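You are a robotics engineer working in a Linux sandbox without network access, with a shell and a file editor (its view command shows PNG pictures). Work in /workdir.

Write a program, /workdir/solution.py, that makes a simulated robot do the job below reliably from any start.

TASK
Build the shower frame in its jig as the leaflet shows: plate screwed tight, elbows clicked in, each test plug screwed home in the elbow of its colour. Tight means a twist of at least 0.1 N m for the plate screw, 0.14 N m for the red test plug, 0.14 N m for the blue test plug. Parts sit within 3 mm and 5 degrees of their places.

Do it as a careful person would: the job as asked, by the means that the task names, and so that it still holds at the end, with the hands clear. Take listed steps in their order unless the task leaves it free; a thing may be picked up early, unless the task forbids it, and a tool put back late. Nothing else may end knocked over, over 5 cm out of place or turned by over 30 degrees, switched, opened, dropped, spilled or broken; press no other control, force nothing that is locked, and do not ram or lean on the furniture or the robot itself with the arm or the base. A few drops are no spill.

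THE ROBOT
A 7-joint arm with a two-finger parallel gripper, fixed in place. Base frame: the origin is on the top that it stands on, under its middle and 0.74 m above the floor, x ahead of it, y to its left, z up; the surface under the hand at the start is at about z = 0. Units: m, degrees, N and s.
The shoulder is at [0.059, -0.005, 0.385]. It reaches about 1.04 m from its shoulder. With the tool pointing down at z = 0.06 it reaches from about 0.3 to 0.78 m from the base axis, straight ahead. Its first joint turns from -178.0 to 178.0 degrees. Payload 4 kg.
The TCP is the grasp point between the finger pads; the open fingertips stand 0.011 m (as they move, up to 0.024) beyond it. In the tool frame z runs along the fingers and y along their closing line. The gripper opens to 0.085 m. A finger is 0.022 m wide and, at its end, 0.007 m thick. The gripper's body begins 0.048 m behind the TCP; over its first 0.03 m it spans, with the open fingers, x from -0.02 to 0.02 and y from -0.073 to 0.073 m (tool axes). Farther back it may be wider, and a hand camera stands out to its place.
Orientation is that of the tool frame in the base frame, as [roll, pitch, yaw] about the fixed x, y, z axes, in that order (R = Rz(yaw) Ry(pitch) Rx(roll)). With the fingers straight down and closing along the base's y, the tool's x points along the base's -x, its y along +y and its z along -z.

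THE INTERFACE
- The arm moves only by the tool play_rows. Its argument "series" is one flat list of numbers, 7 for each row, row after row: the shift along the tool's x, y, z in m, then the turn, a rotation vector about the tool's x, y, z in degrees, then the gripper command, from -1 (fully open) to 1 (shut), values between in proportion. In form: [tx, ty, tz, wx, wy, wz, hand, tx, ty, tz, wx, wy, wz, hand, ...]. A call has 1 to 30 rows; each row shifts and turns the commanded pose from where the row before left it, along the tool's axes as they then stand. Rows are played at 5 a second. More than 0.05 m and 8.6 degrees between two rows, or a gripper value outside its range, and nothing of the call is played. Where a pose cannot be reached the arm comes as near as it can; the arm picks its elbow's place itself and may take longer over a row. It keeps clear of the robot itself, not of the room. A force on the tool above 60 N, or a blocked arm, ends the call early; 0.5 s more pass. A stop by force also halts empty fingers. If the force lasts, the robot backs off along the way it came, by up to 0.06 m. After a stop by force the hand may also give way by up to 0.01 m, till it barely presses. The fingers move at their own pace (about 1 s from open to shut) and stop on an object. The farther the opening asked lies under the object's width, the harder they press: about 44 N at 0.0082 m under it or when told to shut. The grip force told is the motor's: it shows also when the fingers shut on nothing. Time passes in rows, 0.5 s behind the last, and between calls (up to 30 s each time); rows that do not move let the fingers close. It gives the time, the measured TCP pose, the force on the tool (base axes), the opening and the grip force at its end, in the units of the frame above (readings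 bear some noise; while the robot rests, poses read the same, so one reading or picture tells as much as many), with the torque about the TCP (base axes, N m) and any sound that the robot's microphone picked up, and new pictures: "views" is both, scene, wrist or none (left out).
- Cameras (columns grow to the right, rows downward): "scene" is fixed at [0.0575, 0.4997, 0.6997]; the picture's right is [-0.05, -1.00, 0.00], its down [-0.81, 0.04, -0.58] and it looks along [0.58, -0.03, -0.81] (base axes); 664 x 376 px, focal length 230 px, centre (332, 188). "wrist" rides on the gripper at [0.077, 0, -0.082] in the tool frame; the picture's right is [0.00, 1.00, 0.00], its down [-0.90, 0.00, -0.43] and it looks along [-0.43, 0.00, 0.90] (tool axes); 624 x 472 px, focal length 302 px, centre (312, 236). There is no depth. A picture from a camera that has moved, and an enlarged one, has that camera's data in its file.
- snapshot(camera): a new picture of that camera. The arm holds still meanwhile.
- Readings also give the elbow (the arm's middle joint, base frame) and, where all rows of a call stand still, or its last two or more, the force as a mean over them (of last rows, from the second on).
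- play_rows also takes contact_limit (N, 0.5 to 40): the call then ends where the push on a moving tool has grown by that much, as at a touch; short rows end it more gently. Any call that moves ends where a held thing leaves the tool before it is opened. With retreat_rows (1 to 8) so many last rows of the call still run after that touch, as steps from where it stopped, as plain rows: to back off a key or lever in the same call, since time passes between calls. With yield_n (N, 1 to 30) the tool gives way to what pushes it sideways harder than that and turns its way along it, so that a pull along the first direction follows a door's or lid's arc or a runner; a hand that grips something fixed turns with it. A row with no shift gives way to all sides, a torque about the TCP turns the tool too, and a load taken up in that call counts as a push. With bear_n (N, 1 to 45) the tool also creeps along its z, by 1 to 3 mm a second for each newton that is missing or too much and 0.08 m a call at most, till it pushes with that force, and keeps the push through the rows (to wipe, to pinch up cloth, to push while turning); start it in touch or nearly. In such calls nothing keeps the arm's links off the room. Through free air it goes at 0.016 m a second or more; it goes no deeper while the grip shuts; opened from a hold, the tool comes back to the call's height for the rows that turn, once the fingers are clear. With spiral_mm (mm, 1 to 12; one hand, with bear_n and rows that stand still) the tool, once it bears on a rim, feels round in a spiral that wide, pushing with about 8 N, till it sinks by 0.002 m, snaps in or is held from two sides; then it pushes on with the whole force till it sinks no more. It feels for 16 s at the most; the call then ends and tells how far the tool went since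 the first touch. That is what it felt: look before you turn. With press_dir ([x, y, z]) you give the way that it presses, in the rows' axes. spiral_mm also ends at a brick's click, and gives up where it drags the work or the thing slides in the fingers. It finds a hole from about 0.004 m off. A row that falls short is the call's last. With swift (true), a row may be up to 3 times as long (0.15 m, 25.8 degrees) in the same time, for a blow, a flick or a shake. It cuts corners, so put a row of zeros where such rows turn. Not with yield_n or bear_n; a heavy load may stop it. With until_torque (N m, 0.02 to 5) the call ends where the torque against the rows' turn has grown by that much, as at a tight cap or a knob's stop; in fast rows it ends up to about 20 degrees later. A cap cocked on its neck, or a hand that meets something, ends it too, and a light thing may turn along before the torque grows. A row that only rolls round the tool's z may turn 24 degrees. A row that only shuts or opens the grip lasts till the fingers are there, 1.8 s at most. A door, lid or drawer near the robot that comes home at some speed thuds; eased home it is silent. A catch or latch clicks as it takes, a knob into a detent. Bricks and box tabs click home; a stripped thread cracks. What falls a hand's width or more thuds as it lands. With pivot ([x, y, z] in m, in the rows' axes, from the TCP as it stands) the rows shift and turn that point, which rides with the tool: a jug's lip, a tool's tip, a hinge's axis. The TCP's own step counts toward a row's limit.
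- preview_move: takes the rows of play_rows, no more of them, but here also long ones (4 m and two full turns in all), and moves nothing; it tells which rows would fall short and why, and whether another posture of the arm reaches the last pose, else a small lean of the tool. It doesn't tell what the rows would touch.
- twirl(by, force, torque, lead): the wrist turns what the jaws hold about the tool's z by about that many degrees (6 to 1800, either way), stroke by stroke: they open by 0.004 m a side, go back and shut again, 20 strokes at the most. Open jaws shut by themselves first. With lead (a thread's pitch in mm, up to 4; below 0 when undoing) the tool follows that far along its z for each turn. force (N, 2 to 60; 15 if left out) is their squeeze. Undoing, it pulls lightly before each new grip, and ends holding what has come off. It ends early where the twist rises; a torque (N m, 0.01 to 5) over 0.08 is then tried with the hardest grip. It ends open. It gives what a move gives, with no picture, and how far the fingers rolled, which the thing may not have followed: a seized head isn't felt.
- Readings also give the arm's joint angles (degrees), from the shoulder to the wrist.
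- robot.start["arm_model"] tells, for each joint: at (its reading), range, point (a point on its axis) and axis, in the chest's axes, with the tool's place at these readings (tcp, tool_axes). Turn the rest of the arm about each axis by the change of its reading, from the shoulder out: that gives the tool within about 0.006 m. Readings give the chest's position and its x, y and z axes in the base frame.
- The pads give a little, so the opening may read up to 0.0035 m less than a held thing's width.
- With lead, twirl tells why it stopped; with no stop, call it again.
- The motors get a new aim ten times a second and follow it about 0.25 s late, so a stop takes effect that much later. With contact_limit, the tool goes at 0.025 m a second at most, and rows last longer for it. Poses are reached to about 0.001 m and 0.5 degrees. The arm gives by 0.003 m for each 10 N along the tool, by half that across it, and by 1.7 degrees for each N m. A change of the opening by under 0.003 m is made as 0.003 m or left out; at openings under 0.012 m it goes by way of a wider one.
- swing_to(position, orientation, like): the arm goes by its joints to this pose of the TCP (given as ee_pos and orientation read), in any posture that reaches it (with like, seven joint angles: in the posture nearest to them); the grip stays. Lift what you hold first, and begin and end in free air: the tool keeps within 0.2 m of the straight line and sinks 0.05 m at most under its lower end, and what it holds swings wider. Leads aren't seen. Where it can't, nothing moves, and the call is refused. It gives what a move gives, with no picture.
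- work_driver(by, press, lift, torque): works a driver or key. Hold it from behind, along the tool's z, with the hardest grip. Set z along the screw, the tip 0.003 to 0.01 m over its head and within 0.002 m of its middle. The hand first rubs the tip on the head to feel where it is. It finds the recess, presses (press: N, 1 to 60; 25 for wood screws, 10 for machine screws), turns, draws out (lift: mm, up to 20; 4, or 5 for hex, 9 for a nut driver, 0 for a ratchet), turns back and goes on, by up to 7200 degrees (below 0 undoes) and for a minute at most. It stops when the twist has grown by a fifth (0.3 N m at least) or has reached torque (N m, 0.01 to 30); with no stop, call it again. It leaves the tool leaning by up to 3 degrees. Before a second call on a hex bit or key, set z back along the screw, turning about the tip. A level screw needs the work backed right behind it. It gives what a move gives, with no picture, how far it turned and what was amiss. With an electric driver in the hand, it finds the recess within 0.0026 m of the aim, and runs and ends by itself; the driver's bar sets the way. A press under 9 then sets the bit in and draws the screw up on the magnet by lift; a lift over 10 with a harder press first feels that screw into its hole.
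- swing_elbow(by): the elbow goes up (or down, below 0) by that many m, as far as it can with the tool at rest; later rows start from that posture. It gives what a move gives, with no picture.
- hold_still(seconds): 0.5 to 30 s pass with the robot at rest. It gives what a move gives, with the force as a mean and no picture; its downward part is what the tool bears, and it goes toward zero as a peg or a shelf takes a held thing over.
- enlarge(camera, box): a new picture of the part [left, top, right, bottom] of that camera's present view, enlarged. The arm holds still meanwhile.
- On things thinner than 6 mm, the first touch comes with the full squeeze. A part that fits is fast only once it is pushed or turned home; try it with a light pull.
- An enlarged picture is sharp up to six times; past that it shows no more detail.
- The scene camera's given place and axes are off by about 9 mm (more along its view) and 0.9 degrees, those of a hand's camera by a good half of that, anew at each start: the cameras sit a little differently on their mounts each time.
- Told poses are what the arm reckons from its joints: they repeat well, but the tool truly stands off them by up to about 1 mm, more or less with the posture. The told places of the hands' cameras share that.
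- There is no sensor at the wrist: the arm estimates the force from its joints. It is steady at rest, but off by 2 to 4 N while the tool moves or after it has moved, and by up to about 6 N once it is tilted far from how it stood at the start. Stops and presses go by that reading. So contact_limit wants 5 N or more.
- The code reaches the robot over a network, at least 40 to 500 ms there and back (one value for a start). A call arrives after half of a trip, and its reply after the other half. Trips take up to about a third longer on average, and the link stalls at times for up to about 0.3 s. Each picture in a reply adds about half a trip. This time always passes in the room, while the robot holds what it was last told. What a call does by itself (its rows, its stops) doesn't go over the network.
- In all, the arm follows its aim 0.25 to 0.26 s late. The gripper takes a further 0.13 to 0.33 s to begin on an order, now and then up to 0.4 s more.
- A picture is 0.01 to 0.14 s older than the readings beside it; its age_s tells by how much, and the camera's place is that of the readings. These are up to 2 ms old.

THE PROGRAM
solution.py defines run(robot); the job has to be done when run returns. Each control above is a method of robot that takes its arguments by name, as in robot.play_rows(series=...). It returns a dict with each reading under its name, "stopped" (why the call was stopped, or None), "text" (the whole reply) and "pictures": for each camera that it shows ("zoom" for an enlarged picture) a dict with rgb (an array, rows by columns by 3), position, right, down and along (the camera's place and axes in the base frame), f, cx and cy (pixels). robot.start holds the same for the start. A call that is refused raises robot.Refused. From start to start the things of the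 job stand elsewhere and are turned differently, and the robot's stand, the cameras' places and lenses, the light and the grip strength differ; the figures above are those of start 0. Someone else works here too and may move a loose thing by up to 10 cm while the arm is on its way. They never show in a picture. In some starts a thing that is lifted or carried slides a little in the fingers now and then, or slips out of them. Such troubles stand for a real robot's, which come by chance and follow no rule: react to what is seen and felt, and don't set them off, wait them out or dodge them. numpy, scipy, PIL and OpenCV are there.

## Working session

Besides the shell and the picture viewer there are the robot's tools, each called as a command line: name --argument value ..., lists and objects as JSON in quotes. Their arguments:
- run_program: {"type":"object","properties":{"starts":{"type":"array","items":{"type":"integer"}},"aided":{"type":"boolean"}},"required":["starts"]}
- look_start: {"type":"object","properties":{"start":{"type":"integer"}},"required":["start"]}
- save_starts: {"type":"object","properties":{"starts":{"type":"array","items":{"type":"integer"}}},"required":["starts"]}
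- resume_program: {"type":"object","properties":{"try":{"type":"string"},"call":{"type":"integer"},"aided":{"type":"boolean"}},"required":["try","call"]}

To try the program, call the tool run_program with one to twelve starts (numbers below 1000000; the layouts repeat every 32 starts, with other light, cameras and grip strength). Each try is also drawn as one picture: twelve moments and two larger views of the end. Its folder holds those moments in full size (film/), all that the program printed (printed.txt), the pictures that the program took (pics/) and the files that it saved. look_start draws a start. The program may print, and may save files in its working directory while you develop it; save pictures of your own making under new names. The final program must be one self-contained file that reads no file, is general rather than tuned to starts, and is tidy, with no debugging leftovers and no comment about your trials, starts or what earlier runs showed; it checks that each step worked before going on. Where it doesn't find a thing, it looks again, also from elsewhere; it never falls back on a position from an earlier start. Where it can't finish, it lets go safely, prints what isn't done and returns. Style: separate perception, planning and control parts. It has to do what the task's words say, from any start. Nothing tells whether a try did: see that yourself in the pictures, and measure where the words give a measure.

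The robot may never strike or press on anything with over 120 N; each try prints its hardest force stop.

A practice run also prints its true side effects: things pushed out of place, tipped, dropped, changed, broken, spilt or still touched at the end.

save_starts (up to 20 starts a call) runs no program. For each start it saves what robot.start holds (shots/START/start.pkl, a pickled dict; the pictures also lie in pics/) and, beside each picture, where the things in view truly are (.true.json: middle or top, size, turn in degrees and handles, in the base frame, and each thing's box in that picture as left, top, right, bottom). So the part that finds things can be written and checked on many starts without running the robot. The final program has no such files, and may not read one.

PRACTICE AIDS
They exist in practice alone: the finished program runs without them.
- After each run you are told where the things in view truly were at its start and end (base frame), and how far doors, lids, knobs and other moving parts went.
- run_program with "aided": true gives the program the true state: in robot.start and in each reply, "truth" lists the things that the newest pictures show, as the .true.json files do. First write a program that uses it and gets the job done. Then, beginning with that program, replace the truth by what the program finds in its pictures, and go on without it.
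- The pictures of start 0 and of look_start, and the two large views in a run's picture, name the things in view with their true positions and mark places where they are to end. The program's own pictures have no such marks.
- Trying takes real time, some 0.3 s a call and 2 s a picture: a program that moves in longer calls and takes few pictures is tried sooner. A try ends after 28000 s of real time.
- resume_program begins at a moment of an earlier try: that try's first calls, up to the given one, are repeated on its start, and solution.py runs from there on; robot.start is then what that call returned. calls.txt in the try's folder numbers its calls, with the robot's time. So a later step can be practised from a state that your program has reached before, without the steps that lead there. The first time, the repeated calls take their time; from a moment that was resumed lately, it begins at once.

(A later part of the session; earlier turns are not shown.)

```bash
cd /workdir; dev/L 041_start141 16 c1180 x| cut -c1-230 | grep -v swing_to; grep -n "heard\|hit\|leant" runs/039_start141/log.txt | cut -c1-260; ls runs/041_start141/pics | head -12
```

```text
=== 16 red test plug tight (call 1158,cpu 1)
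  #1159 p 1  t2391.6 [357.9,239.9,212.4] [-179.9,0.1,39.0] F[-0.3,0.1,1.1] T[0.22,0.02,-0.04] w85.2 g0 q[38,26,-1,115,0,40,0] ez0.76
 fit1 refit red elbow s0.60 n845 (357.7 240.2 81.6 y-179.94 t1.3) d[-0.02 -0.3  -0.49][ 1.31  0.14 -0.07]
  #1168 p 1  t2407.9 [349.7,218.7,238.2] [179.9,0.0,68.9] F[-0.9,1.4,1.4] T[-0.09,0.13,-0.05] w19.6 g0 q[35,21,-2,116,1,43,31] ez0.78
  #1170 p 28 {cl6} t2418.8 [358.1,240.7,150.2] [-179.9,0.2,0.7] F[0.1,0.0,3.4] T[0.13,0.04,0.09] w19.6 g0 q[39,34,0,118,-1,29,-37] ez0.74 stopped in row 28: contact
  #1171 p 7 {'bear_n': 25} t2421.1 [358.3,241.0,149.9] [-180.0,0.1,0.7] F[-3.8,-3.1,23.8] T[-0.03,0.12,0.1] w20.0 g2 q[39,34,1,118,-1,29,-37] ez0.74
  #1172 p 7 {'bear_n': 35} t2423.2 [358.5,241.0,149.8] [-180.0,0.0,0.7] F[-5.4,-4.9,33.3] T[-0.05,0.34,0.0] w17.9 g10 q[39,34,1,118,-1,29,-37] ez0.74
  #1173 p 7 {'bear_n': 45} t2425.4 [358.9,241.1,149.7] [180.0,0.0,0.8] F[-7.5,-6.4,44.7] T[-0.15,0.36,-0.01] w17.9 g10 q[39,34,1,118,-1,29,-37] ez0.74
  #1174 p 7  t2427.6 [358.9,241.0,149.6] [-179.9,0.0,0.8] F[-8.2,-6.2,51.1] T[-0.17,0.41,0.02] w17.9 g10 q[39,34,1,118,-1,28,-37] ez0.74
  #1175 p 7 {'bear_n': 2} t2429.2 [358.8,241.3,150.2] [179.9,0.1,0.9] F[0.5,-1.1,3.3] T[0.33,0.26,0.01] w19.6 g0 q[39,34,1,118,-1,29,-37] ez0.74 stopped in row 4: the held thing left the tool; the commanded pose is now the measure
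  #1176 p 10  t2432.0 [358.3,240.9,225.5] [179.9,0.1,0.9] F[-1.2,-0.2,1.5] T[0.08,0.01,-0.18] w19.2 g0 q[39,24,1,114,0,42,-37] ez0.77
  #1177 p 1  t2434.0 [358.4,241.1,225.6] [179.9,0.1,0.9] F[-1.0,-0.2,1.4] T[0.09,0.03,-0.18] w85.2 g0 q[39,24,1,114,0,42,-37] ez0.77
768:  #683 play_rows 1  t1390.4 [327.9, -85.8, 166.8] [-177.9, 34.5, -0.8] F[0.6, 0.9, 0.6] T[-0.06, -0.17, 0.03] w26.8 g0 q[-15, 44, -4, 105, 7, 66, 6] ez0.69 heard: thud
816:  #730 play_rows 7 {'bear_n': 35} t1499.2 [356.0, 240.9, 145.0] [180.0, -0.2, 39.0] F[-6.4, -4.0, 36.1] T[-0.05, 0.12, 0.05] w20.0 g4 q[39, 34, 0, 118, 0, 27, 0] ez0.73 heard: snap
855:  #767 play_rows 7 {'bear_n': 25} t1578.1 [356.2, 90.4, 145.0] [179.9, -0.3, 17.0] F[-2.5, -0.5, 24.4] T[-0.15, 0.22, 0.16] w19.6 g1 q[17, 29, 1, 132, -1, 19, 1] ez0.75 heard: snap
942:  #849 swing_to 0 {'like': [39, 29, 0, 117, 0, 34, 110]} t1774.4 [355.5, 239.6, 180.1] [179.9, 0.1, 148.6] F[0.5, -0.2, 0.9] T[0.12, 0.28, -0.03] w14.4 g0 q[38, 29, -2, 117, 2, 33, 108] ez0.75 heard: pop
1230_wrist.json
1230_wrist.png
1232_wrist.json
1232_wrist.png
1234_wrist.json
1234_wrist.png
1236_wrist.json
1236_wrist.png
1248_wrist.json
1248_wrist.png
1250_wrist.json
1250_wrist.png
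```

```bash
cd /workdir; dev/L 039_start141 c718 c735 x| cut -c1-200;  dev/L 039_start141 c845 c860 x| cut -c1-200; grep -h "heard: pop" runs/0[23]*/log.txt | wc -l; grep -l "heard: pop" runs/0*/log.txt | while read f; do echo $f $(grep -o "heard: [a-z, ]*" $f | cut -d' ' -f2- | tr '\n' ' '); done
```

```text
  #718 p 11 {cl10} t1469.9 [266.8,240.3,110.5] [179.9,11.8,-0.3] F[0.6,-0.2,-0.3] T[0.14,0.22,-0.07] w14.8 g49 q[40,39,-2,123,-14,28,-29] ez0.71 stopped in row 11: contact
  #719 p 1  t1471.3 [267.2,240.4,110.3] [-179.9,12.2,-0.3] F[0.9,-0.2,1.4] T[0.13,0.16,0.04] w24.8 g0 q[39,39,-2,123,-14,28,-29] ez0.71
  #720 p 6  t1473.3 [267.1,241.3,160.4] [-179.9,12.2,-0.3] F[-1.2,0.6,0.8] T[-0.04,-0.11,0.05] w24.8 g0 q[40,32,-1,121,-13,37,-31] ez0.74
  #721 p 1  t1475.1 [267.0,241.2,160.1] [-179.9,12.2,-0.3] F[-1.1,0.6,0.9] T[-0.05,-0.09,0.04] w85.2 g0 q[40,32,-1,121,-13,37,-31] ez0.74
  #722 swing_to 0 {'like': [49,13,0,122,0,45,-61]} t1477.6 [268.1,241.3,265.5] [-179.8,-0.1,-11.5] F[-1.3,-0.3,1.6] T[0.05,-0.16,-0.09] w85.2 g0 q[49,13,0,122,0,45,-60] ez0.80
  #724 swing_to 0 {'like': [47,13,0,121,0,45,61]} t1485.2 [275.8,234.5,264.8] [179.8,0.0,108.2] F[-0.4,-0.4,0.8] T[0.31,-0.03,-0.09] w85.2 g0 q[46,13,-2,122,1,45,60] ez0.79
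 fit161 refit red elbow s0.70 n845 (354.8 240.2 83.3 y179.62 t1.5) d[-0.41 -0.3   1.23][-1.03  1.04 -0.03]
  #726 p 1  t1487.8 [275.7,234.5,264.7] [179.8,0.0,108.2] F[-0.4,-0.4,0.9] T[0.3,-0.03,-0.08] w19.2 g0 q[46,13,-2,122,1,45,60] ez0.79
  #727 swing_to 0 {'like': [39,32,0,118,0,30,0]} t1491.9 [355.0,240.5,158.0] [-179.8,0.1,39.4] F[-0.4,0.5,1.6] T[0.03,0.13,-0.08] w19.2 g0 q[38,32,0,118,0,30,1] ez0.74
  #728 p 11 {cl6} t1494.8 [355.1,240.4,146.6] [179.9,-0.1,39.1] F[-1.0,0.4,2.4] T[0.03,0.1,0.1] w19.2 g0 q[39,34,0,118,0,28,0] ez0.73 stopped in row 10: contact
  #729 p 7 {'bear_n': 25} t1497.0 [355.8,241.1,146.0] [179.8,-0.3,39.1] F[-3.1,-2.6,24.4] T[-0.17,0.05,0.05] w19.6 g1 q[39,34,0,118,0,27,0] ez0.73
  #730 p 7 {'bear_n': 35} t1499.2 [356.0,240.9,145.0] [180.0,-0.2,39.0] F[-6.4,-4.0,36.1] T[-0.05,0.12,0.05] w20.0 g4 q[39,34,0,118,0,27,0] ez0.73 heard: snap
  #731 p 7 {'bear_n': 2} t1501.3 [354.7,240.2,145.2] [179.9,-0.1,39.1] F[-0.6,0.5,3.5] T[-0.04,0.03,0.03] w19.2 g1 q[39,34,0,119,0,27,0] ez0.73
  #732 p 7  t1503.5 [354.7,240.1,184.9] [179.9,-0.1,39.1] F[0.3,0.4,1.7] T[0.1,0.11,-0.08] w19.2 g0 q[39,29,0,117,0,34,0] ez0.75
  truth housed stud [0.295,0.301,0.047] -180.0 t0; housed stud [0.295,0.03,0.047] 0.0 t0; drilled noggin [0.355,0.166,0.062] 90.0 t0; clip noggin [0.235,0.166,0.075] 90.0 t0; mixer plate [0.355,0.165,
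=== 14 blue elbow clicked in (call 732,cpu 96)
  #733 p 1  t1505.5 [354.7,240.1,184.5] [179.9,-0.1,39.1] F[0.1,0.4,1.7] T[0.12,0.1,-0.08] w84.8 g0 q[39,29,0,117,0,34,0] ez0.75
  #734 swing_to 0 {'like': [19,10,0,135,0,36,31]} t1508.2 [299.6,83.3,235.3] [179.9,-0.3,50.2] F[-0.9,1.2,1.4] T[0.01,0.1,-0.12] w84.8 g0 q[19,9,0,135,0,35,32] ez0.80
  #736 swing_to 0 {'like': [21,10,0,135,0,36,-31]} t1512.8 [296.7,91.2,235.1] [-180.0,-0.2,-10.0] F[0.2,0.1,2.4] T[0.16,-0.04,-0.03] w84.8 g0 q[21,10,0,135,0,36,-31] ez0.80
 fit162 refit mixer plate s0.72 n1150 (354.8 165.0 78.1 y-90.06 t0.0) d[-0.08  0.15  0.  ][ 0.    0.   -0.22]
 fit163 refit clip noggin s0.81 n1182 (234.6 165.4 46.2 y89.95 t0.0) d[-0.24  0.19  0.  ][ 0.    0.   -0.05]
  #738 swing_to 0 {'like': [-40,0,0,138,0,42,28]} t1517.4 [220.3,-135.8,261.3] [179.8,-0.1,-12.6] F[-0.6,0.9,2.6] T[-0.06,0.09,-0.01] w84.8 g0 q[-23,0,17,139,0,42,28] ez0.81
 round blue test plug s0.69 n108
 round screwdriver s0.00 n0
  #740 swing_to 0 {'like': [-30,37,0,118,6,50,7]} t1520.7 [276.0,-155.4,156.2] [179.9,24.0,-18.0] F[1.0,1.5,1.7] T[-0.14,-0.06,0.03] w84.8 g0 q[-30,37,0,118,6,49,7] ez0.72
 fit166 refit blue elbow s0.72 n433 (279.4 -156.8 -0.0 y161.79 t0.0) d[ 0.43  0.16 -0.89][ 0.    0.   -0.08]
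  #742 p 1  t1523.2 [276.0,-155.5,156.6] [179.9,23.9,-18.0] F[1.1,1.5,1.7] T[-0.15,-0.06,0.05] w35.2 g0 q[-30,36,0,118,6,49,7] ez0.72
  #743 swing_to 0 {'like': [-33,40,0,133,12,31,4]} t1525.2 [199.3,-130.8,111.0] [-180.0,24.2,-18.0] F[2.2,1.0,0.2] T[-0.19,0.25,0.1] w35.2 g0 q[-33,40,1,133,11,31,5] ez0.71
  #744 p 5  t1527.0 [199.2,-130.3,77.0] [-180.0,24.2,-17.9] F[-0.2,0.8,1.0] T[-0.04,-0.12,0.06] w35.2 g0 q[-32,47,2,133,12,25,4] ez0.67
 fit167 refit blue elbow s0.71 n297 (279.4 -156.5 0.2 y161.88 t0.0) d[ 0.08 -0.29  0.24][0.   0.   0.08]
  #746 p 4  t1529.1 [200.2,-131.0,77.1] [-180.0,24.2,-18.0] F[0.1,0.7,1.0] T[0.03,0.04,-0.09] w35.2 g0 q[-32,47,2,132,12,25,4] ez0.67
  #747 p 4  t1530.6 [199.7,-130.4,77.7] [179.9,23.8,-18.3] F[0.3,1.7,0.9] T[-0.2,-0.01,-0.07] w35.2 g0 q[-32,46,2,133,12,24,4] ez0.68
  #748 p 12 {cl9} t1533.8 [199.5,-130.6,29.7] [179.9,23.9,-18.3] F[0.4,-0.4,1.9] T[0.09,-0.06,-0.07] w35.2 g0 q[-31,55,3,132,12,17,3] ez0.63
  #749 p 1  t1535.6 [199.6,-130.6,29.8] [179.9,23.8,-18.3] F[0.5,-0.6,1.8] T[0.11,-0.01,-0.09] w14.8 g48 q[-31,55,3,132,12,17,3] ez0.62
  #750 p 5  t1537.4 [199.4,-129.8,41.6] [180.0,23.9,-18.3] F[1.0,-0.8,-1.5] T[0.03,0.23,-0.13] w14.8 g49 q[-31,53,3,132,12,18,3] ez0.64
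 fit168 weigh blue elbow s0.76 n196 d[-0.22  0.31 -0.14][-0.55 -0.01 -0.16]
  #752 p 6  t1540.2 [233.0,-152.0,116.8] [180.0,23.9,-18.3] F[0.1,0.1,-1.1] T[0.2,-0.14,-0.04] w14.8 g49 q[-33,40,0,126,10,38,6] ez0.71
  #753 swing_to 0 {'like': [16,36,0,125,-9,42,-8]} t1543.4 [270.0,90.7,142.0] [179.2,24.0,-0.6] F[0.6,0.5,-0.3] T[-0.01,-0.07,-0.04] w14.8 g48 q[15,36,0,125,-8,42,-8] ez0.72
 fit169 weigh blue elbow s0.72 n195 d[-0.03  0.33  0.01][ 0.31  0.03 -0.14]
  #755 p 6  t1546.0 [270.3,90.5,125.9] [179.7,23.8,0.1] F[1.1,0.6,0.0] T[-0.04,0.12,-0.02] w14.8 g48 q[15,39,-1,126,-8,39,-8] ez0.71
  #756 p 11 {cl10} t1549.0 [270.9,90.3,111.3] [179.7,23.8,0.1] F[-0.3,1.3,3.5] T[-0.12,-0.12,0.02] w14.8 g49 q[14,41,-1,126,-9,36,-7] ez0.70
  #757 p 1  t1550.8 [270.8,90.4,111.4] [179.7,23.8,0.1] F[-0.3,1.6,0.7] T[-0.22,-0.07,0.1] w25.2 g0 q[14,41,-1,126,-9,36,-7] ez0.70
  #758 p 6  t1552.8 [271.0,90.9,159.3] [179.7,23.7,0.1] F[0.3,0.0,-0.3] T[0.03,0.0,-0.17] w25.2 g0 q[15,34,0,125,-8,45,-8] ez0.73
  #759 p 1  t1554.8 [270.7,90.4,159.0] [179.7,23.8,-0.3] F[0.4,0.6,0.5] T[-0.03,-0.01,-0.25] w85.2 g0 q[15,34,0,125,-8,45,-8] ez0.73
  #760 swing_to 0 {'like': [24,2,0,135,0,43,-31]} t1557.2 [267.9,90.4,264.9] [180.0,-0.2,-7.0] F[-0.4,-0.8,3.1] T[0.17,0.13,-0.05] w85.2 g0 q[23,2,0,136,0,43,-30] ez0.80
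  #762 swing_to 0 {'like': [21,3,0,135,0,43,91]} t1564.8 [276.5,85.3,265.0] [179.8,0.0,112.8] F[0.1,1.1,0.3] T[-0.07,0.1,-0.09] w85.2 g0 q[17,3,-5,135,0,43,91] ez0.80
 fit170 refit blue elbow s0.72 n845 (355.2 90.1 83.0 y-179.98 t0.8) d[-0.54 -0.13  0.85][0.09 0.75 0.21]
  #764 p 1  t1567.4 [276.5,85.3,265.0] [179.8,0.0,112.8] F[0.1,1.1,0.5] T[-0.06,0.12,-0.07] w19.2 g0 q[17,3,-5,135,0,43,91] ez0.80
  #765 swing_to 0 {'like': [17,27,0,131,0,22,0]} t1573.1 [355.4,90.1,157.7] [179.9,0.2,17.0] F[0.5,0.5,1.6] T[0.18,0.25,0.09] w19.2 g0 q[17,27,1,131,-1,22,1] ez0.76
  #766 p 11 {cl6} t1575.9 [356.2,90.6,146.5] [179.9,0.2,17.0] F[-0.9,-0.1,2.0] T[0.06,-0.05,0.05] w19.2 g0 q[17,29,1,131,-1,20,1] ez0.75 stopped in row 10: contact
  #767 p 7 {'bear_n': 25} t1578.1 [356.2,90.4,145.0] [179.9,-0.3,17.0] F[-2.5,-0.5,24.4] T[-0.15,0.22,0.16] w19.6 g1 q[17,29,1,132,-1,19,1] ez0.75 heard: snap
  #768 p 7 {'bear_n': 2} t1580.3 [355.0,90.2,145.3] [179.9,-0.1,17.0] F[-0.7,0.0,1.7] T[0.07,0.13,-0.09] w19.2 g0 q[17,29,1,132,-1,19,1] ez0.75
  #769 p 7  t1582.5 [355.7,90.2,184.8] [179.9,-0.1,17.0] F[-1.7,0.9,1.4] T[0.07,-0.14,-0.11] w19.2 g0 q[17,23,1,130,0,28,1] ez0.77
  truth housed stud [0.295,0.301,0.047] -180.0 t0; housed stud [0.295,0.03,0.047] 0.0 t0; drilled noggin [0.355,0.166,0.062] 90.0 t0; clip noggin [0.235,0.165,0.075] 90.0 t0; mixer plate [0.355,0.165,
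=== 15 red test plug in its elbow (call 769,cpu 99)
  #770 p 1  t1584.5 [355.4,90.1,184.3] [179.9,-0.1,17.0] F[-1.8,0.9,1.5] T[0.07,-0.15,-0.11] w85.2 g0 q[17,23,1,130,0,27,1] ez0.77
  #771 swing_to 0 {'like': [41,23,0,118,0,39,-32]} t1587.2 [332.1,235.6,218.7] [-179.9,-0.2,9.4] F[0.7,0.0,1.9] T[0.15,0.17,0.07] w85.2 g0 q[41,23,0,119,0,38,-31] ez0.77
 fit171 refit red elbow s0.69 n406 (355.2 239.5 82.1 y179.84 t0.0) d[-0.45  0.62  0.  ][0.   0.   0.22]
  #773 swing_to 0 {'like': [-11,33,0,90,0,57,29]} t1591.9 [545.2,-91.3,259.8] [-179.9,-0.2,18.1] F[-0.7,1.0,0.9] T[-0.02,0.02,-0.03] w85.2 g0 q[-11,33,0,90,0,57,29] ez0.74
 round screw stand s0.83 n260
 round blue test plug s0.65 n293
  #775 swing_to 0 {'like': [-10,46,0,102,0,32,-58]} t1598.2 [521.8,-81.9,100.0] [-180.0,0.3,-68.1] F[0.1,0.5,2.1] T[0.0,0.25,-0.01] w85.2 g0 q[-10,46,0,102,0,32,-58] ez0.68
 fit174 refit red test plug s0.73 n230 (528.3 -96.5 -1.5 y112.51 t0.0) d[-0.49 -0.3  -2.42][0.   0.   0.43]
  #777 p 1  t1600.6 [522.0,-82.0,100.4] [-179.9,0.3,-68.0] F[0.4,0.4,2.1] T[0.03,0.26,0.01] w29.6 g0 q[-10,46,0,102,0,32,-58] ez0.68
  #778 p 5  t1602.4 [528.4,-96.5,70.8] [180.0,0.3,-67.5] F[0.6,0.1,2.4] T[0.13,0.15,-0.12] w29.6 g0 q[-12,50,0,100,0,30,-56] ez0.65
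 fit175 refit red test plug s0.74 n240 (528.0 -96.4 -1.6 y112.18 t0.0) d[ 0.17  0.19 -0.12][ 0.    0.   -0.33]
  #780 p 4  t1604.5 [528.2,-96.9,70.5] [-180.0,-0.2,-67.6] F[-0.5,-0.3,2.1] T[0.06,0.1,-0.01] w29.6 g0 q[-12,50,0,100,0,29,-56] ez0.65
  #781 p 9 {cl9} t1607.1 [527.7,-96.4,40.6] [179.9,-0.1,-67.6] F[0.5,0.5,1.7] T[0.03,0.16,0.03] w29.6 g0 q[-12,54,0,100,0,26,-56] ez0.63
  #782 p 1  t1608.8 [527.9,-96.5,41.0] [179.9,-0.2,-68.1] F[0.1,0.0,1.7] T[0.09,0.04,-0.1] w10.0 g49 q[-12,54,0,100,0,26,-56] ez0.63
  #783 p 5  t1610.6 [528.1,-96.3,52.4] [179.9,-0.2,-68.1] F[-0.6,0.7,1.2] T[-0.02,-0.05,-0.17] w10.0 g48 q[-11,52,0,100,0,27,-56] ez0.64
 fit176 weigh red test plug s0.66 n136 d[0.29 0.21 0.08][ 0.09 -0.47  0.04]
  #785 p 5  t1613.1 [527.8,-96.5,129.6] [-180.0,-0.2,-68.1] F[0.2,-0.6,1.0] T[0.3,0.12,-0.19] w10.0 g48 q[-12,43,-1,100,1,37,-57] ez0.69
  #786 swing_to 0 {'like': [40,30,0,117,1,33,-71]} t1616.5 [355.5,239.5,177.9] [179.9,-0.6,-30.3] F[0.0,0.2,1.1] T[0.15,0.12,-0.15] w10.0 g49 q[39,30,0,117,2,33,-71] ez0.75
 fit177 weigh red test plug s0.67 n136 d[-0.19  0.1   0.25][0.2  0.07 0.05]
  #788 p 5  t1618.8 [354.9,239.4,168.7] [-179.7,-0.6,-30.3] F[-1.8,0.1,1.7] T[0.18,-0.11,0.07] w10.0 g49 q[39,31,0,118,1,31,-71] ez0.75
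  #789 p 7 {cl6} t1621.0 [355.3,239.3,160.1] [-179.7,-0.6,-30.3] F[-0.6,0.2,3.2] T[0.21,0.03,0.06] w10.0 g49 q[39,32,0,118,1,29,-71] ez0.74
  #790 p 1  t1622.4 [355.3,239.3,160.0] [-179.7,-0.6,-30.3] F[-0.5,0.3,3.4] T[0.18,0.03,0.07] w19.6 g0 q[39,32,0,118,1,29,-71] ez0.74
  #791 p 6  t1624.4 [354.9,239.3,209.9] [-179.7,-0.6,-30.3] F[0.0,0.5,0.5] T[0.04,0.21,-0.13] w19.6 g0 q[39,26,0,116,1,38,-70] ez0.76
 fit178 refit red test plug s0.72 n235 (354.7 240.0 113.9 y149.60 t0.0) d[ 0.71 -0.12 -1.24][ 0.   0.  -0.4]
  truth housed stud [0.295,0.301,0.047] -180.0 t0; housed stud [0.295,0.03,0.047] 0.0 t0; drilled noggin [0.355,0.166,0.062] 90.0 t0; clip noggin [0.235,0.165,0.075] 90.0 t0; mixer plate [0.355,0.165,
=== 16 red test plug tight (call 792,cpu 100)
  #793 p 1  t1626.3 [354.9,239.3,210.1] [-179.7,-0.6,-30.3] F[-0.1,0.6,0.4] T[0.02,0.21,-0.12] w13.7 g0 q[39,26,0,116,1,38,-70] ez0.76
  #794 swing_to 0 {'like': [39,29,0,117,0,34,110]} t1636.2 [354.9,240.1,184.3] [179.9,0.1,149.6] F[-2.0,0.9,1.2] T[0.02,-0.16,0.0] w13.7 g0 q[37,29,-3,117,3,34,108] ez0.75
 fit179 refit red test plug s0.69 n203 (355.4 239.9 114.2 y148.93 t0.0) d[-0.72 -0.26  0.33][ 0.    0.   -0.68]
  #796 p 4  t1638.4 [355.3,240.0,177.9] [179.9,0.1,149.1] F[-1.1,1.6,1.2] T[-0.15,0.05,0.07] w13.7 g0 q[37,30,-3,117,3,33,107] ez0.75
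  #797 p 6 {cl6} t1640.4 [355.1,239.7,158.1] [180.0,0.1,149.1] F[-0.9,-0.1,1.7] T[0.24,-0.02,0.03] w13.7 g0 q[37,32,-3,118,3,30,107] ez0.74
  #798 p 13 {'until_torque': 0.3} t1643.8 [355.2,239.8,158.0] [180.0,0.2,-41.3] F[-0.4,1.3,2.8] T[-0.05,-0.07,-0.02] w14.0 g1 q[74,41,52,119,-49,44,-32] ez0.70
  #799 p 1  t1644.7 [355.0,240.0,157.7] [180.0,0.2,-31.2] F[0.8,0.0,2.1] T[0.17,0.35,-0.06] w13.7 g0 q[72,40,49,119,-46,42,-24] ez0.70
  #800 p 1  t1646.3 [355.4,239.8,157.9] [-180.0,0.2,-31.3] F[0.3,-0.1,2.5] T[0.14,0.24,-0.01] w26.8 g0 q[72,40,49,119,-46,42,-24] ez0.70
  #801 p 5  t1648.1 [355.5,239.8,183.7] [-179.9,0.2,-31.3] F[-0.9,-0.4,0.4] T[0.12,0.05,-0.13] w26.8 g0 q[75,37,52,118,-42,46,-28] ez0.72
  #802 p 1  t1649.3 [355.6,239.8,183.4] [-180.0,0.2,-31.3] F[-1.0,-0.4,0.3] T[0.11,0.02,-0.13] w13.7 g0 q[75,37,52,118,-42,46,-28] ez0.72
  #803 p 3  t1650.9 [355.7,240.1,210.9] [-179.9,0.2,-31.4] F[-1.3,0.0,1.6] T[0.28,-0.05,0.04] w13.7 g0 q[77,34,55,117,-38,49,-31] ez0.73
  #804 swing_to 0 {'like': [39,29,0,108,0,44,-70]} t1654.9 [387.5,263.1,217.1] [-180.0,0.4,-31.7] F[-1.6,-0.9,2.1] T[0.27,-0.16,0.1] w13.7 g0 q[39,29,0,107,-1,44,-69] ez0.75
  #805 swing_to 0 {'like': [39,32,0,109,0,38,110]} t1664.7 [385.9,265.3,183.4] [180.0,0.1,148.7] F[-0.3,-0.5,2.1] T[0.25,0.02,0.02] w13.7 g0 q[37,33,-3,109,3,38,107] ez0.74
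  #806 swing_to 0 {'like': [39,29,0,117,0,34,110]} t1666.0 [355.6,240.0,184.0] [179.9,0.1,148.7] F[-0.1,-0.6,1.7] T[0.25,0.03,-0.21] w13.7 g0 q[37,29,-2,117,2,34,108] ez0.75
 fit180 refit red test plug s0.69 n202 (355.5 239.7 113.5 y-30.88 t0.0) d[ 0.13 -0.12  0.18][0.   0.   0.42]
  #808 p 4  t1668.1 [355.6,239.5,177.3] [-179.9,0.1,149.2] F[-0.2,-0.9,2.0] T[0.29,0.03,-0.14] w13.7 g0 q[37,30,-3,117,3,33,108] ez0.75
  #809 p 6 {cl6} t1670.1 [354.7,239.1,157.3] [-179.9,0.1,149.2] F[-0.1,0.8,2.8] T[0.01,0.15,-0.05] w13.7 g0 q[37,32,-3,118,3,30,107] ez0.74
  #810 p 13 {'until_torque': 0.3} t1673.5 [355.2,239.9,157.2] [180.0,0.1,-41.0] F[-1.1,-0.1,1.0] T[0.1,-0.13,-0.01] w14.0 g1 q[74,41,52,119,-49,44,-32] ez0.70
  #811 p 1  t1674.5 [355.7,239.9,157.1] [179.9,0.1,-30.7] F[-0.7,0.5,2.5] T[0.05,0.08,-0.02] w13.7 g0 q[72,40,49,119,-46,42,-24] ez0.70
  #812 p 1  t1675.8 [355.7,240.0,157.2] [179.9,0.1,-30.8] F[-0.6,0.5,2.3] T[0.05,0.1,-0.02] w26.8 g0 q[72,40,49,119,-46,42,-24] ez0.70
  #813 p 5  t1677.7 [355.7,239.8,182.3] [179.9,0.1,-30.8] F[0.7,-0.3,1.2] T[0.15,0.29,-0.07] w26.8 g0 q[75,37,52,118,-42,45,-28] ez0.72
  #814 p 1  t1679.2 [355.7,239.7,182.4] [179.9,0.1,-30.8] F[0.7,-0.4,1.1] T[0.16,0.29,-0.07] w13.7 g0 q[75,37,52,118,-42,45,-28] ez0.72
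  #815 p 3  t1680.8 [355.4,239.6,209.8] [179.9,0.1,-30.9] F[0.2,0.2,0.1] T[0.04,0.08,0.02] w13.7 g0 q[77,34,55,117,-38,49,-31] ez0.73
  #816 swing_to 0 {'like': [39,29,0,107,0,44,-70]} t1684.8 [388.0,262.3,215.5] [179.9,0.3,-30.7] F[-0.3,0.2,2.3] T[0.07,0.05,0.03] w13.7 g0 q[39,29,0,107,-1,44,-68] ez0.75
  #817 swing_to 0 {'like': [39,33,0,109,0,38,110]} t1694.7 [385.9,264.8,183.2] [180.0,0.1,148.6] F[-0.9,-0.1,1.9] T[0.14,0.02,-0.13] w13.7 g0 q[37,33,-3,109,3,38,107] ez0.74
  #818 swing_to 0 {'like': [39,29,0,117,0,34,110]} t1696.0 [355.5,239.2,182.4] [179.9,0.1,148.6] F[0.3,-0.6,2.5] T[0.34,0.18,-0.08] w13.7 g0 q[36,29,-4,117,3,34,106] ez0.75
 fit181 refit red test plug s0.68 n206 (355.3 239.7 112.1 y148.79 t0.0) d[ 0.13  0.12 -0.44][ 0.    0.   -0.21]
  #820 p 4  t1698.0 [355.2,239.4,175.9] [-180.0,0.1,149.1] F[0.3,-0.3,3.3] T[0.1,0.17,0.04] w13.7 g0 q[37,30,-2,117,2,33,108] ez0.75
  #821 p 6 {cl6} t1700.1 [355.0,239.5,155.6] [-179.9,0.1,149.1] F[-0.2,-0.7,3.6] T[0.12,-0.02,-0.05] w13.7 g0 q[37,33,-2,118,3,29,107] ez0.74
  #822 p 13 {'until_torque': 0.3} t1703.9 [355.3,239.8,156.9] [-179.9,0.1,-41.3] F[-0.8,0.9,1.2] T[0.01,0.0,0.05] w14.0 g1 q[74,41,52,120,-49,44,-32] ez0.70
< truncated lines 112-356 >
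....1] T[0.21,-0.09,-0.1] w84.8 g0 q[38,26,0,115,0,39,0] ez0.76
  #1072 swing_to 0 {'like': [44,18,0,121,0,40,0]} t2219.6 [300.5,234.3,235.4] [-179.9,-0.3,44.1] F[-0.2,0.0,1.3] T[-0.03,0.01,0.08] w84.8 g0 q[44,18,0,122,0,40,0] ez0.79
  #1074 swing_to 0 {'like': [45,19,0,121,0,41,-61]} t2224.1 [299.0,242.1,235.5] [-179.9,0.0,-15.7] F[-1.2,0.8,2.4] T[-0.13,-0.03,-0.07] w84.8 g0 q[46,19,1,121,0,41,-60] ez0.78
 fit222 refit mixer plate s0.65 n1250 (356.8 165.7 78.1 y-90.06 t0.0) d[-0.35 -0.17  0.  ][ 0.    0.   -0.06]
 fit223 refit clip noggin s0.80 n1095 (235.8 165.5 46.2 y90.02 t0.0) d[0.48 0.23 0.  ][0.   0.   0.07]
  #1076 swing_to 0 {'like': [45,8,0,111,0,62,-57]} t2226.7 [293.1,236.3,342.8] [179.8,-0.2,-12.0] F[-1.0,0.3,0.8] T[0.1,0.01,-0.05] w84.8 g0 q[45,8,0,111,0,62,-58] ez0.80
 round screw stand s0.00 n0
  #1078 swing_to 0 {'like': [46,15,0,120,0,45,-46]} t2229.2 [291.1,239.6,257.3] [-180.0,-0.1,0.1] F[-0.1,1.5,2.8] T[-0.12,0.11,0.06] w84.8 g0 q[44,16,-2,120,1,45,-47] ez0.79
 fit225 refit red elbow s0.57 n382 (357.6 240.3 79.9 y-179.91 t0.0) d[-0.15  0.02 -2.24][0.   0.   0.06]
  #1080 p 1  t2231.6 [291.2,239.6,257.7] [-180.0,-0.1,0.1] F[-0.1,1.5,2.6] T[-0.11,0.11,0.05] w35.6 g0 q[44,15,-2,120,1,45,-47] ez0.79
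  #1081 swing_to 0 {'like': [49,28,0,130,0,22,-49]} t2233.8 [267.4,240.2,154.0] [-180.0,-0.1,0.1] F[-1.3,-0.9,2.4] T[0.21,-0.04,0.0] w35.6 g0 q[49,28,0,130,0,22,-49] ez0.76
 fit226 refit red elbow s0.57 n351 (357.4 240.8 80.3 y-179.68 t0.0) d[ 0.17 -0.49  0.42][0.   0.   0.24]
  #1083 p 4  t2235.9 [267.9,240.5,155.4] [-179.9,-0.1,0.1] F[-1.4,-1.1,1.9] T[0.52,-0.06,-0.1] w35.6 g0 q[49,28,0,130,0,22,-49] ez0.76
  #1084 p 12 {cl9} t2239.1 [267.3,239.9,108.1] [180.0,0.0,0.6] F[-0.4,0.2,2.3] T[0.02,0.2,-0.19] w35.6 g0 q[49,36,0,131,0,13,-48] ez0.72
  #1085 p 1  t2240.9 [267.2,239.9,108.3] [180.0,0.0,0.5] F[-0.9,0.1,2.5] T[0.09,0.04,-0.13] w14.8 g49 q[49,36,0,131,0,13,-48] ez0.72
  #1086 p 5  t2242.6 [267.0,240.2,120.5] [180.0,0.1,0.6] F[-1.5,-0.4,-2.3] T[0.31,-0.03,0.01] w14.8 g49 q[49,34,0,131,0,15,-48] ez0.73
 fit227 weigh red elbow s0.50 n206 d[-0.19  0.05  2.01][0.68 0.98 0.18]
  #1088 p 5  t2245.0 [266.8,239.9,140.0] [-179.5,1.2,0.2] F[-1.3,0.0,-1.3] T[0.14,0.02,0.01] w14.8 g48 q[46,31,-2,130,-1,20,-47] ez0.75
 fit228 weigh red elbow s0.55 n205 d[-0.24  0.29  0.42][ 0.63  0.13 -0.02]
  #1090 p 6  t2247.6 [266.8,239.8,123.3] [-178.7,1.0,0.2] F[-0.5,-0.6,0.1] T[0.21,0.17,0.01] w14.8 g49 q[46,34,-2,131,-1,15,-46] ez0.74
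  #1091 p 11 {cl10} t2250.6 [266.7,240.0,108.6] [-178.8,0.4,0.1] F[-0.6,-0.7,3.8] T[0.1,0.07,-0.19] w14.8 g49 q[47,36,-2,132,-1,12,-47] ez0.72
  #1092 p 1  t2252.4 [266.7,240.0,109.0] [-178.8,0.5,0.1] F[-0.1,0.1,0.6] T[0.07,0.33,-0.16] w24.4 g0 q[47,36,-2,132,-1,12,-47] ez0.73
  #1093 p 6  t2254.4 [266.2,239.3,157.2] [-178.5,0.9,0.1] F[-0.1,-0.4,0.8] T[0.39,0.12,-0.06] w24.8 g0 q[46,28,-2,130,-1,22,-46] ez0.76
  #1094 p 1  t2256.4 [266.1,239.2,156.9] [-178.6,0.9,0.2] F[-0.2,-0.4,0.7] T[0.38,0.11,-0.07] w84.8 g0 q[46,28,-2,130,-1,22,-46] ez0.76
  #1095 swing_to 0 {'like': [49,13,0,121,0,46,-61]} t2258.7 [269.9,241.8,265.4] [179.9,0.0,-11.8] F[-1.2,0.0,2.1] T[0.29,-0.14,-0.15] w84.8 g0 q[49,13,0,121,0,46,-61] ez0.80
  #1097 swing_to 0 {'like': [47,13,0,121,0,46,61]} t2266.2 [278.5,235.0,264.9] [179.9,0.0,107.9] F[0.3,1.1,1.1] T[-0.07,0.15,0.13] w84.8 g0 q[45,13,-2,121,1,45,60] ez0.79
 fit229 refit red elbow s0.56 n821 (357.6 240.1 84.2 y-179.91 t2.2) d[-0.8   0.64  2.1 ][ 1.95  1.1  -0.03]
  #1099 p 1  t2269.0 [278.5,235.0,264.9] [179.9,0.0,107.9] F[0.3,1.1,1.2] T[-0.05,0.15,0.12] w0.0 g26 q[45,13,-2,121,1,45,60] ez0.79
  #1100 swing_to 0 {'like': [39,29,0,117,0,34,0]} t2273.0 [357.7,240.2,182.9] [-179.8,0.2,39.1] F[-1.2,0.1,1.8] T[0.16,-0.04,-0.02] w0.0 g27 q[38,29,0,116,0,35,0] ez0.75
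  #1101 p 11 {cl6} t2275.7 [358.2,240.9,173.6] [179.9,0.1,38.8] F[-0.6,0.3,3.1] T[0.19,0.05,-0.04] w0.0 g26 q[39,30,0,117,0,33,0] ez0.75 stopped in row 9: contact
  #1102 p 7 {'bear_n': 25} t2277.9 [358.7,241.5,172.7] [179.9,-0.1,38.8] F[-3.4,-1.6,24.5] T[0.06,-0.01,0.0] w0.0 g39 q[39,31,0,117,0,33,0] ez0.75
  #1103 p 7 {'bear_n': 35} t2280.1 [359.1,242.2,172.4] [179.9,-0.1,38.9] F[-5.0,-1.0,34.6] T[-0.1,0.12,-0.04] w0.0 g39 q[39,31,0,117,0,32,0] ez0.75
  #1104 p 7 {'bear_n': 45} t2282.3 [359.5,241.3,171.6] [179.9,-0.2,38.8] F[-6.9,-3.5,45.8] T[-0.39,0.26,-0.24] w0.0 g39 q[39,31,0,117,0,32,0] ez0.75
  #1105 p 7  t2284.4 [359.6,241.4,171.5] [179.9,-0.2,38.8] F[-7.7,-4.1,50.5] T[-0.42,0.3,-0.23] w0.0 g40 q[39,31,0,117,0,32,0] ez0.75
  #1106 p 7 {'bear_n': 2} t2286.6 [357.8,239.9,172.8] [179.9,0.1,38.8] F[-0.8,1.4,1.9] T[0.0,0.03,-0.07] w0.0 g26 q[39,30,0,117,0,33,0] ez0.75
  #1107 p 7  t2288.8 [357.6,240.0,212.8] [179.9,0.1,38.8] F[0.9,0.5,1.7] T[0.11,0.28,-0.24] w0.0 g26 q[38,26,0,115,0,40,0] ez0.76
!!! red test plug tight: the red elbow didn't click
  #1108 p 1  t2291.0 [357.6,240.0,212.4] [179.9,0.1,38.8] F[0.8,0.5,1.7] T[0.11,0.27,-0.23] w85.2 g0 q[38,26,0,115,0,40,0] ez0.76
  #1109 swing_to 0 {'like': [48,13,0,122,0,45,0]} t2292.6 [272.8,235.0,265.2] [179.8,-0.3,47.8] F[-0.1,-0.6,2.3] T[0.18,0.16,0.0] w85.2 g0 q[47,13,0,122,0,45,0] ez0.80
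  #1111 swing_to 0 {'like': [17,23,0,116,-25,56,17]} t2295.4 [320.5,193.6,251.8] [-159.0,11.9,20.1] F[-0.4,-1.4,2.1] T[0.16,-0.09,-0.17] w85.2 g0 q[18,23,1,116,-25,57,18] ez0.77
 fit230 refit red elbow s0.58 n844 (358.1 239.9 81.5 y179.94 t0.8) d[-0.42  0.14 -0.63][ 0.84  0.1  -0.15]
  #1113 p 1  t2298.2 [320.9,193.6,251.9] [-159.1,11.8,20.2] F[-0.1,-1.2,2.0] T[0.09,0.02,0.03] w0.0 g36 q[18,23,1,116,-25,57,18] ez0.77
  #1114 swing_to 0 {'like': [39,29,0,116,0,34,0]} t2300.5 [358.5,240.0,182.2] [179.9,0.2,38.9] F[-1.0,-1.0,0.4] T[0.23,-0.06,0.04] w0.0 g36 q[39,29,0,116,0,34,0] ez0.75
  #1115 p 11 {cl6} t2303.2 [358.2,240.3,171.9] [179.9,0.1,38.9] F[-1.1,-1.9,2.6] T[0.39,-0.11,-0.05] w0.0 g39 q[39,31,0,117,0,33,0] ez0.75 stopped in row 9: contact
  #1116 p 7 {'bear_n': 25} t2305.4 [358.4,240.5,171.6] [179.9,0.0,38.9] F[-5.0,-4.1,24.7] T[0.28,0.06,-0.03] w0.0 g39 q[39,31,0,117,0,32,0] ez0.75
  #1117 p 7 {'bear_n': 35} t2307.6 [358.6,240.6,171.5] [180.0,0.0,38.9] F[-7.0,-6.0,35.9] T[0.24,0.15,-0.03] w0.0 g39 q[39,31,0,117,0,32,0] ez0.75
  #1118 p 7 {'bear_n': 45} t2309.8 [358.7,240.8,171.5] [180.0,0.0,38.9] F[-8.6,-7.2,44.9] T[0.18,0.21,-0.04] w0.0 g39 q[39,31,0,117,0,32,0] ez0.75
  #1119 p 7  t2312.0 [358.7,240.9,171.4] [180.0,0.0,38.9] F[-9.7,-8.5,51.9] T[0.13,0.27,-0.03] w0.0 g39 q[39,31,0,117,0,32,0] ez0.75
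  #1120 p 7 {'bear_n': 2} t2314.2 [358.2,240.1,171.9] [179.9,0.1,38.9] F[-0.9,-2.0,2.2] T[0.48,-0.14,0.01] w0.0 g36 q[39,31,0,117,0,33,0] ez0.75
  #1121 p 7  t2316.3 [358.0,239.7,213.0] [179.9,0.1,38.9] F[0.0,0.3,2.6] T[0.07,0.21,-0.11] w0.0 g35 q[38,26,0,115,0,40,0] ez0.76
  #1122 p 1  t2318.7 [358.0,239.7,212.6] [179.9,0.1,38.9] F[0.1,0.2,2.5] T[0.07,0.21,-0.09] w85.2 g0 q[38,26,0,115,0,40,0] ez0.76
  #1123 swing_to 0 {'like': [44,18,0,121,0,40,0]} t2320.1 [300.5,234.6,235.6] [179.9,0.1,44.2] F[-1.1,0.2,1.8] T[0.13,-0.05,-0.07] w85.2 g0 q[44,18,0,121,0,40,0] ez0.78
  #1125 swing_to 0 {'like': [45,19,0,121,0,41,-61]} t2324.6 [298.6,242.8,235.3] [-179.9,0.1,-15.5] F[0.2,0.0,2.6] T[0.18,0.21,-0.02] w85.2 g0 q[45,19,0,121,0,41,-60] ez0.78
 fit231 refit mixer plate s0.71 n1249 (356.9 165.4 78.1 y-90.01 t0.0) d[0.29 0.12 0.  ][0.   0.   0.04]
 fit232 refit clip noggin s0.80 n1095 (235.8 165.1 46.2 y90.00 t0.0) d[-0.35  0.05  0.  ][ 0.    0.   -0.02]
  #1127 swing_to 0 {'like': [45,8,0,111,0,62,-57]} t2327.2 [294.5,236.3,342.7] [179.8,-0.2,-12.4] F[-0.9,-0.5,1.0] T[0.22,-0.11,-0.22] w85.2 g0 q[45,8,0,111,0,62,-58] ez0.80
 round screw stand s0.00 n0
  #1129 swing_to 0 {'like': [46,15,0,120,0,45,-46]} t2329.7 [291.6,239.1,257.4] [-179.9,0.0,-0.1] F[-0.4,-1.5,1.9] T[0.33,0.08,0.01] w85.2 g0 q[43,16,-3,120,1,45,-47] ez0.79
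 fit234 refit red elbow s0.58 n383 (357.4 239.8 79.9 y-179.98 t0.0) d[ 0.63  0.14 -2.15][0.   0.   0.08]
  #1131 p 1  t2332.0 [291.6,239.5,257.7] [-179.9,0.0,-0.1] F[-0.2,-1.2,2.1] T[0.22,0.05,-0.14] w34.8 g0 q[43,16,-3,120,1,45,-47] ez0.79
  #1132 swing_to 0 {'like': [49,28,0,130,0,22,-49]} t2334.2 [267.0,240.0,154.6] [-180.0,0.0,-0.1] F[1.5,0.4,2.9] T[0.09,0.31,-0.13] w34.8 g0 q[49,28,0,130,0,22,-50] ez0.76
 fit235 refit red elbow s0.58 n350 (357.5 240.9 80.1 y-179.72 t0.0) d[-0.1  -1.14  0.17][0.   0.   0.26]
  #1134 p 4  t2336.3 [267.6,241.0,155.1] [-179.9,0.0,0.4] F[0.6,-0.2,2.3] T[0.3,0.09,-0.03] w34.8 g0 q[49,28,0,130,1,22,-49] ez0.76
  #1135 p 12 {cl9} t2339.5 [267.2,240.2,108.0] [-180.0,0.0,0.4] F[-1.0,1.0,1.4] T[0.0,-0.06,-0.12] w34.8 g0 q[49,36,0,131,0,13,-49] ez0.72
  #1136 p 1  t2341.1 [267.3,240.2,108.3] [-179.9,0.0,0.4] F[-1.2,1.2,3.1] T[0.02,0.15,-0.1] w14.8 g49 q[49,36,0,131,0,12,-49] ez0.72
  #1137 p 5  t2342.9 [267.5,240.3,120.0] [-180.0,0.0,0.4] F[-0.8,0.5,-0.8] T[0.11,0.01,-0.13] w14.8 g49 q[49,34,0,131,0,15,-49] ez0.73
 fit236 weigh red elbow s0.50 n205 d[-0.42 -0.13  2.52][-0.23  1.13  0.11]
  #1139 p 5  t2345.4 [267.0,239.7,139.9] [179.9,1.2,0.0] F[-0.9,-0.2,-1.3] T[0.06,0.07,0.09] w14.8 g49 q[47,31,-2,130,0,20,-48] ez0.75
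 fit237 weigh red elbow s0.53 n203 d[-0.21  0.29  0.55][ 0.37  0.19 -0.04]
  #1141 p 6  t2348.0 [266.7,240.2,122.8] [179.9,1.1,0.1] F[-0.4,0.2,0.8] T[0.3,0.09,-0.06] w14.8 g49 q[47,34,-1,130,0,17,-48] ez0.73
  #1142 p 11 {cl10} t2351.0 [267.2,240.1,108.7] [-179.8,0.8,0.1] F[-0.8,0.7,5.3] T[0.13,-0.4,-0.07] w14.8 g49 q[48,36,-1,131,0,13,-48] ez0.72
  #1143 p 1  t2352.8 [267.1,240.1,109.0] [-179.8,0.9,0.1] F[-0.5,0.8,1.6] T[0.01,0.05,-0.16] w24.4 g0 q[47,36,-1,131,0,14,-48] ez0.72
  #1144 p 6  t2354.8 [266.7,239.7,156.6] [-179.6,1.4,0.1] F[-0.1,0.1,1.7] T[0.07,0.19,0.01] w24.8 g0 q[46,28,-2,129,-1,24,-47] ez0.76
  #1145 p 1  t2356.8 [266.8,239.8,156.6] [-179.6,1.4,0.1] F[-0.1,0.0,1.7] T[0.09,0.18,0.0] w85.2 g0 q[46,28,-2,129,-1,24,-47] ez0.76
  #1146 swing_to 0 {'like': [49,13,0,121,0,46,-61]} t2359.0 [269.9,241.4,264.8] [179.9,0.0,-12.0] F[0.5,0.7,1.7] T[0.16,0.24,-0.03] w85.2 g0 q[48,13,-1,121,0,46,-61] ez0.79
  #1148 swing_to 0 {'like': [47,13,0,121,0,46,61]} t2366.5 [277.8,235.4,264.8] [179.9,-0.1,107.9] F[-0.3,0.2,2.3] T[0.13,0.11,-0.02] w85.2 g0 q[44,13,-3,121,1,45,60] ez0.79
 fit238 refit red elbow s0.59 n820 (357.7 239.9 83.5 y-179.87 t2.4) d[-0.82  0.47  1.41][ 2.22  1.02 -0.02]
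  #1150 p 1  t2369.3 [278.1,235.3,264.8] [179.9,0.0,107.9] F[-0.4,-0.4,2.2] T[0.11,0.16,-0.09] w0.0 g39 q[44,13,-4,121,1,45,60] ez0.79
  #1151 swing_to 0 {'like': [39,29,0,117,0,34,0]} t2373.4 [358.1,240.5,182.7] [179.7,0.1,38.9] F[-0.3,1.2,1.8] T[0.08,0.17,-0.3] w0.0 g39 q[39,29,0,116,1,34,-1] ez0.75
  #1152 p 11 {cl6} t2376.1 [358.3,240.4,173.5] [179.7,-0.1,39.0] F[0.1,0.1,3.7] T[0.15,0.18,-0.03] w0.0 g39 q[39,30,0,117,1,32,-1] ez0.75 stopped in row 9: contact
  #1153 p 7 {'bear_n': 25} t2378.3 [358.9,241.0,172.5] [-179.9,-0.1,39.1] F[-2.2,-2.0,24.8] T[-0.09,0.1,0.01] w0.0 g39 q[38,31,-1,117,0,33,0] ez0.75
  #1154 p 7 {'bear_n': 35} t2380.5 [359.3,242.0,172.4] [-179.8,-0.1,39.1] F[-5.2,-1.7,36.0] T[-0.17,0.13,-0.17] w0.0 g39 q[38,31,-1,117,0,33,0] ez0.75
  #1155 p 7 {'bear_n': 45} t2382.6 [359.9,240.6,171.7] [-179.9,-0.1,39.0] F[-6.5,-6.1,45.8] T[-0.17,0.27,-0.08] w0.0 g39 q[38,31,-1,117,0,32,0] ez0.75
  #1156 p 7  t2384.8 [360.0,240.7,171.6] [-179.9,-0.1,39.1] F[-7.3,-6.8,50.3] T[-0.21,0.35,-0.07] w0.0 g39 q[38,31,-1,117,0,32,0] ez0.75
  #1157 p 7 {'bear_n': 2} t2387.1 [358.0,239.9,173.1] [-179.9,0.1,39.0] F[-0.7,0.3,2.5] T[-0.01,0.02,-0.16] w0.0 g39 q[38,30,-1,117,0,33,0] ez0.75
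  #1158 p 7  t2389.3 [357.8,239.9,213.0] [-179.9,0.1,39.0] F[-0.2,0.2,1.1] T[0.22,0.02,-0.05] w0.0 g40 q[38,26,-1,115,0,40,0] ez0.76
!!! red test plug tight: the red elbow didn't click
  truth housed stud [0.296,0.301,0.047] 180.0 t0; housed stud [0.296,0.031,0.047] 0.0 t0; drilled noggin [0.357,0.166,0.062] 90.0 t0; clip noggin [0.236,0.165,0.075] 90.0 t0; mixer plate [0.358,0.165,
Traceback (most recent call last):
  File "solution.py",line 2441,in run
    if not ok: raise Trouble('GAVE UP ' + name)
               ^^^^^^^^^^^^^^^^^^^^^^^^^^^^^^^^
<run_path>.Trouble: GAVE UP red test plug tight

!!! <run_path>.Trouble: GAVE UP red test plug tight

  #845 p 1  t1761.6 [355.9,239.5,154.1] [-180.0,0.1,-31.1] F[-0.6,0.2,1.1] T[0.24,-0.03,0.01] w13.7 g0 q[71,40,47,119,-46,41,-25] ez0.70
  #846 p 1  t1763.2 [355.8,239.5,154.2] [180.0,0.1,-31.3] F[-0.7,0.2,1.1] T[0.22,-0.03,0.02] w26.8 g0 q[71,40,47,119,-46,41,-25] ez0.70
  #847 p 5  t1765.0 [355.0,239.7,179.7] [-179.9,0.1,-31.3] F[-1.1,-0.5,2.4] T[0.28,0.16,-0.03] w26.8 g0 q[73,37,50,118,-42,44,-29] ez0.72
  #848 p 1  t1766.4 [355.1,239.6,179.5] [-179.9,0.1,-31.3] F[-1.2,-0.4,2.5] T[0.26,0.15,-0.04] w13.7 g0 q[73,37,50,118,-42,44,-29] ez0.72
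  #849 swing_to 0 {'like': [39,29,0,117,0,34,110]} t1774.4 [355.5,239.6,180.1] [179.9,0.1,148.6] F[0.5,-0.2,0.9] T[0.12,0.28,-0.03] w14.4 g0 q[38,29,-2,117,2,33,108] ez0.75 heard: pop
  #850 p 5  t1776.2 [355.5,239.4,180.0] [179.9,0.1,148.6] F[0.5,-0.3,0.8] T[0.12,0.29,-0.05] w14.4 g0 q[38,29,-2,117,2,33,108] ez0.75
 fit184 refit red test plug s0.33 n242 (354.4 240.3 110.8 y-33.73 t0.0) d[-1.14  0.11  1.26][ 0.    0.   -2.53]
!!! red test plug tight: the red test plug doesn't show in its elbow
  #852 p 1  t1778.7 [355.5,239.5,180.0] [179.9,0.1,148.6] F[0.4,-0.2,0.9] T[0.11,0.27,-0.05] w84.8 g0 q[38,29,-2,117,2,33,108] ez0.75
  #853 swing_to 0 {'like': [47,13,0,121,0,46,91]} t1780.6 [278.8,236.1,265.1] [180.0,0.0,138.2] F[-1.0,0.4,0.9] T[0.04,-0.04,0.03] w84.8 g0 q[46,13,-1,121,0,46,91] ez0.79
  #855 swing_to 0 {'like': [49,13,0,122,0,45,-30]} t1788.2 [269.1,237.5,264.8] [-180.0,0.1,18.4] F[-0.5,-1.3,2.0] T[0.26,0.06,0.02] w84.8 g0 q[49,13,1,122,0,46,-30] ez0.79
 fit185 refit red elbow s0.56 n848 (354.6 239.7 83.2 y-179.75 t3.3) d[ 0.61 -0.17  1.09][3.14 0.96 0.38]
  #857 p 1  t1791.2 [269.1,237.5,264.6] [-180.0,0.1,18.4] F[-0.5,-1.3,1.9] T[0.27,0.07,0.02] w0.0 g39 q[49,13,1,122,0,46,-30] ez0.79
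  #858 swing_to 0 {'like': [39,29,0,117,0,34,0]} t1793.8 [355.5,239.7,182.5] [-180.0,0.1,39.3] F[0.0,0.3,0.5] T[-0.02,0.26,-0.06] w0.0 g39 q[38,29,-1,117,0,34,0] ez0.75
  #859 p 11 {cl6} t1796.2 [354.6,239.7,173.6] [180.0,0.0,39.2] F[0.2,0.1,2.7] T[0.07,0.14,-0.1] w0.0 g39 q[38,30,0,117,0,32,0] ez0.75 stopped in row 8: contact
24
runs/027_start0/log.txt snap pop stopped in row snap pop
runs/030_start0/log.txt snap snap pop stopped in row snap pop snap pop snap pop pop snap pop snap pop snap
runs/033_start101/log.txt snap snap pop pop stopped in row
runs/033_start103/log.txt snap snap pop
runs/033_start107/log.txt snap snap pop stopped in row
runs/036_start118/log.txt snap snap pop stopped in row snap
runs/036_start124/log.txt snap snap pop stopped in row snap stopped in row
runs/036_start127/log.txt snap snap pop snap
runs/039_start141/log.txt thud snap snap pop
runs/039_start142/log.txt snap snap thud pop
runs/039_start143/log.txt thud thud stopped snap thud snap pop snap pop snap thud
runs/039_start148/log.txt thud snap snap thud pop pop snap pop snap pop
```

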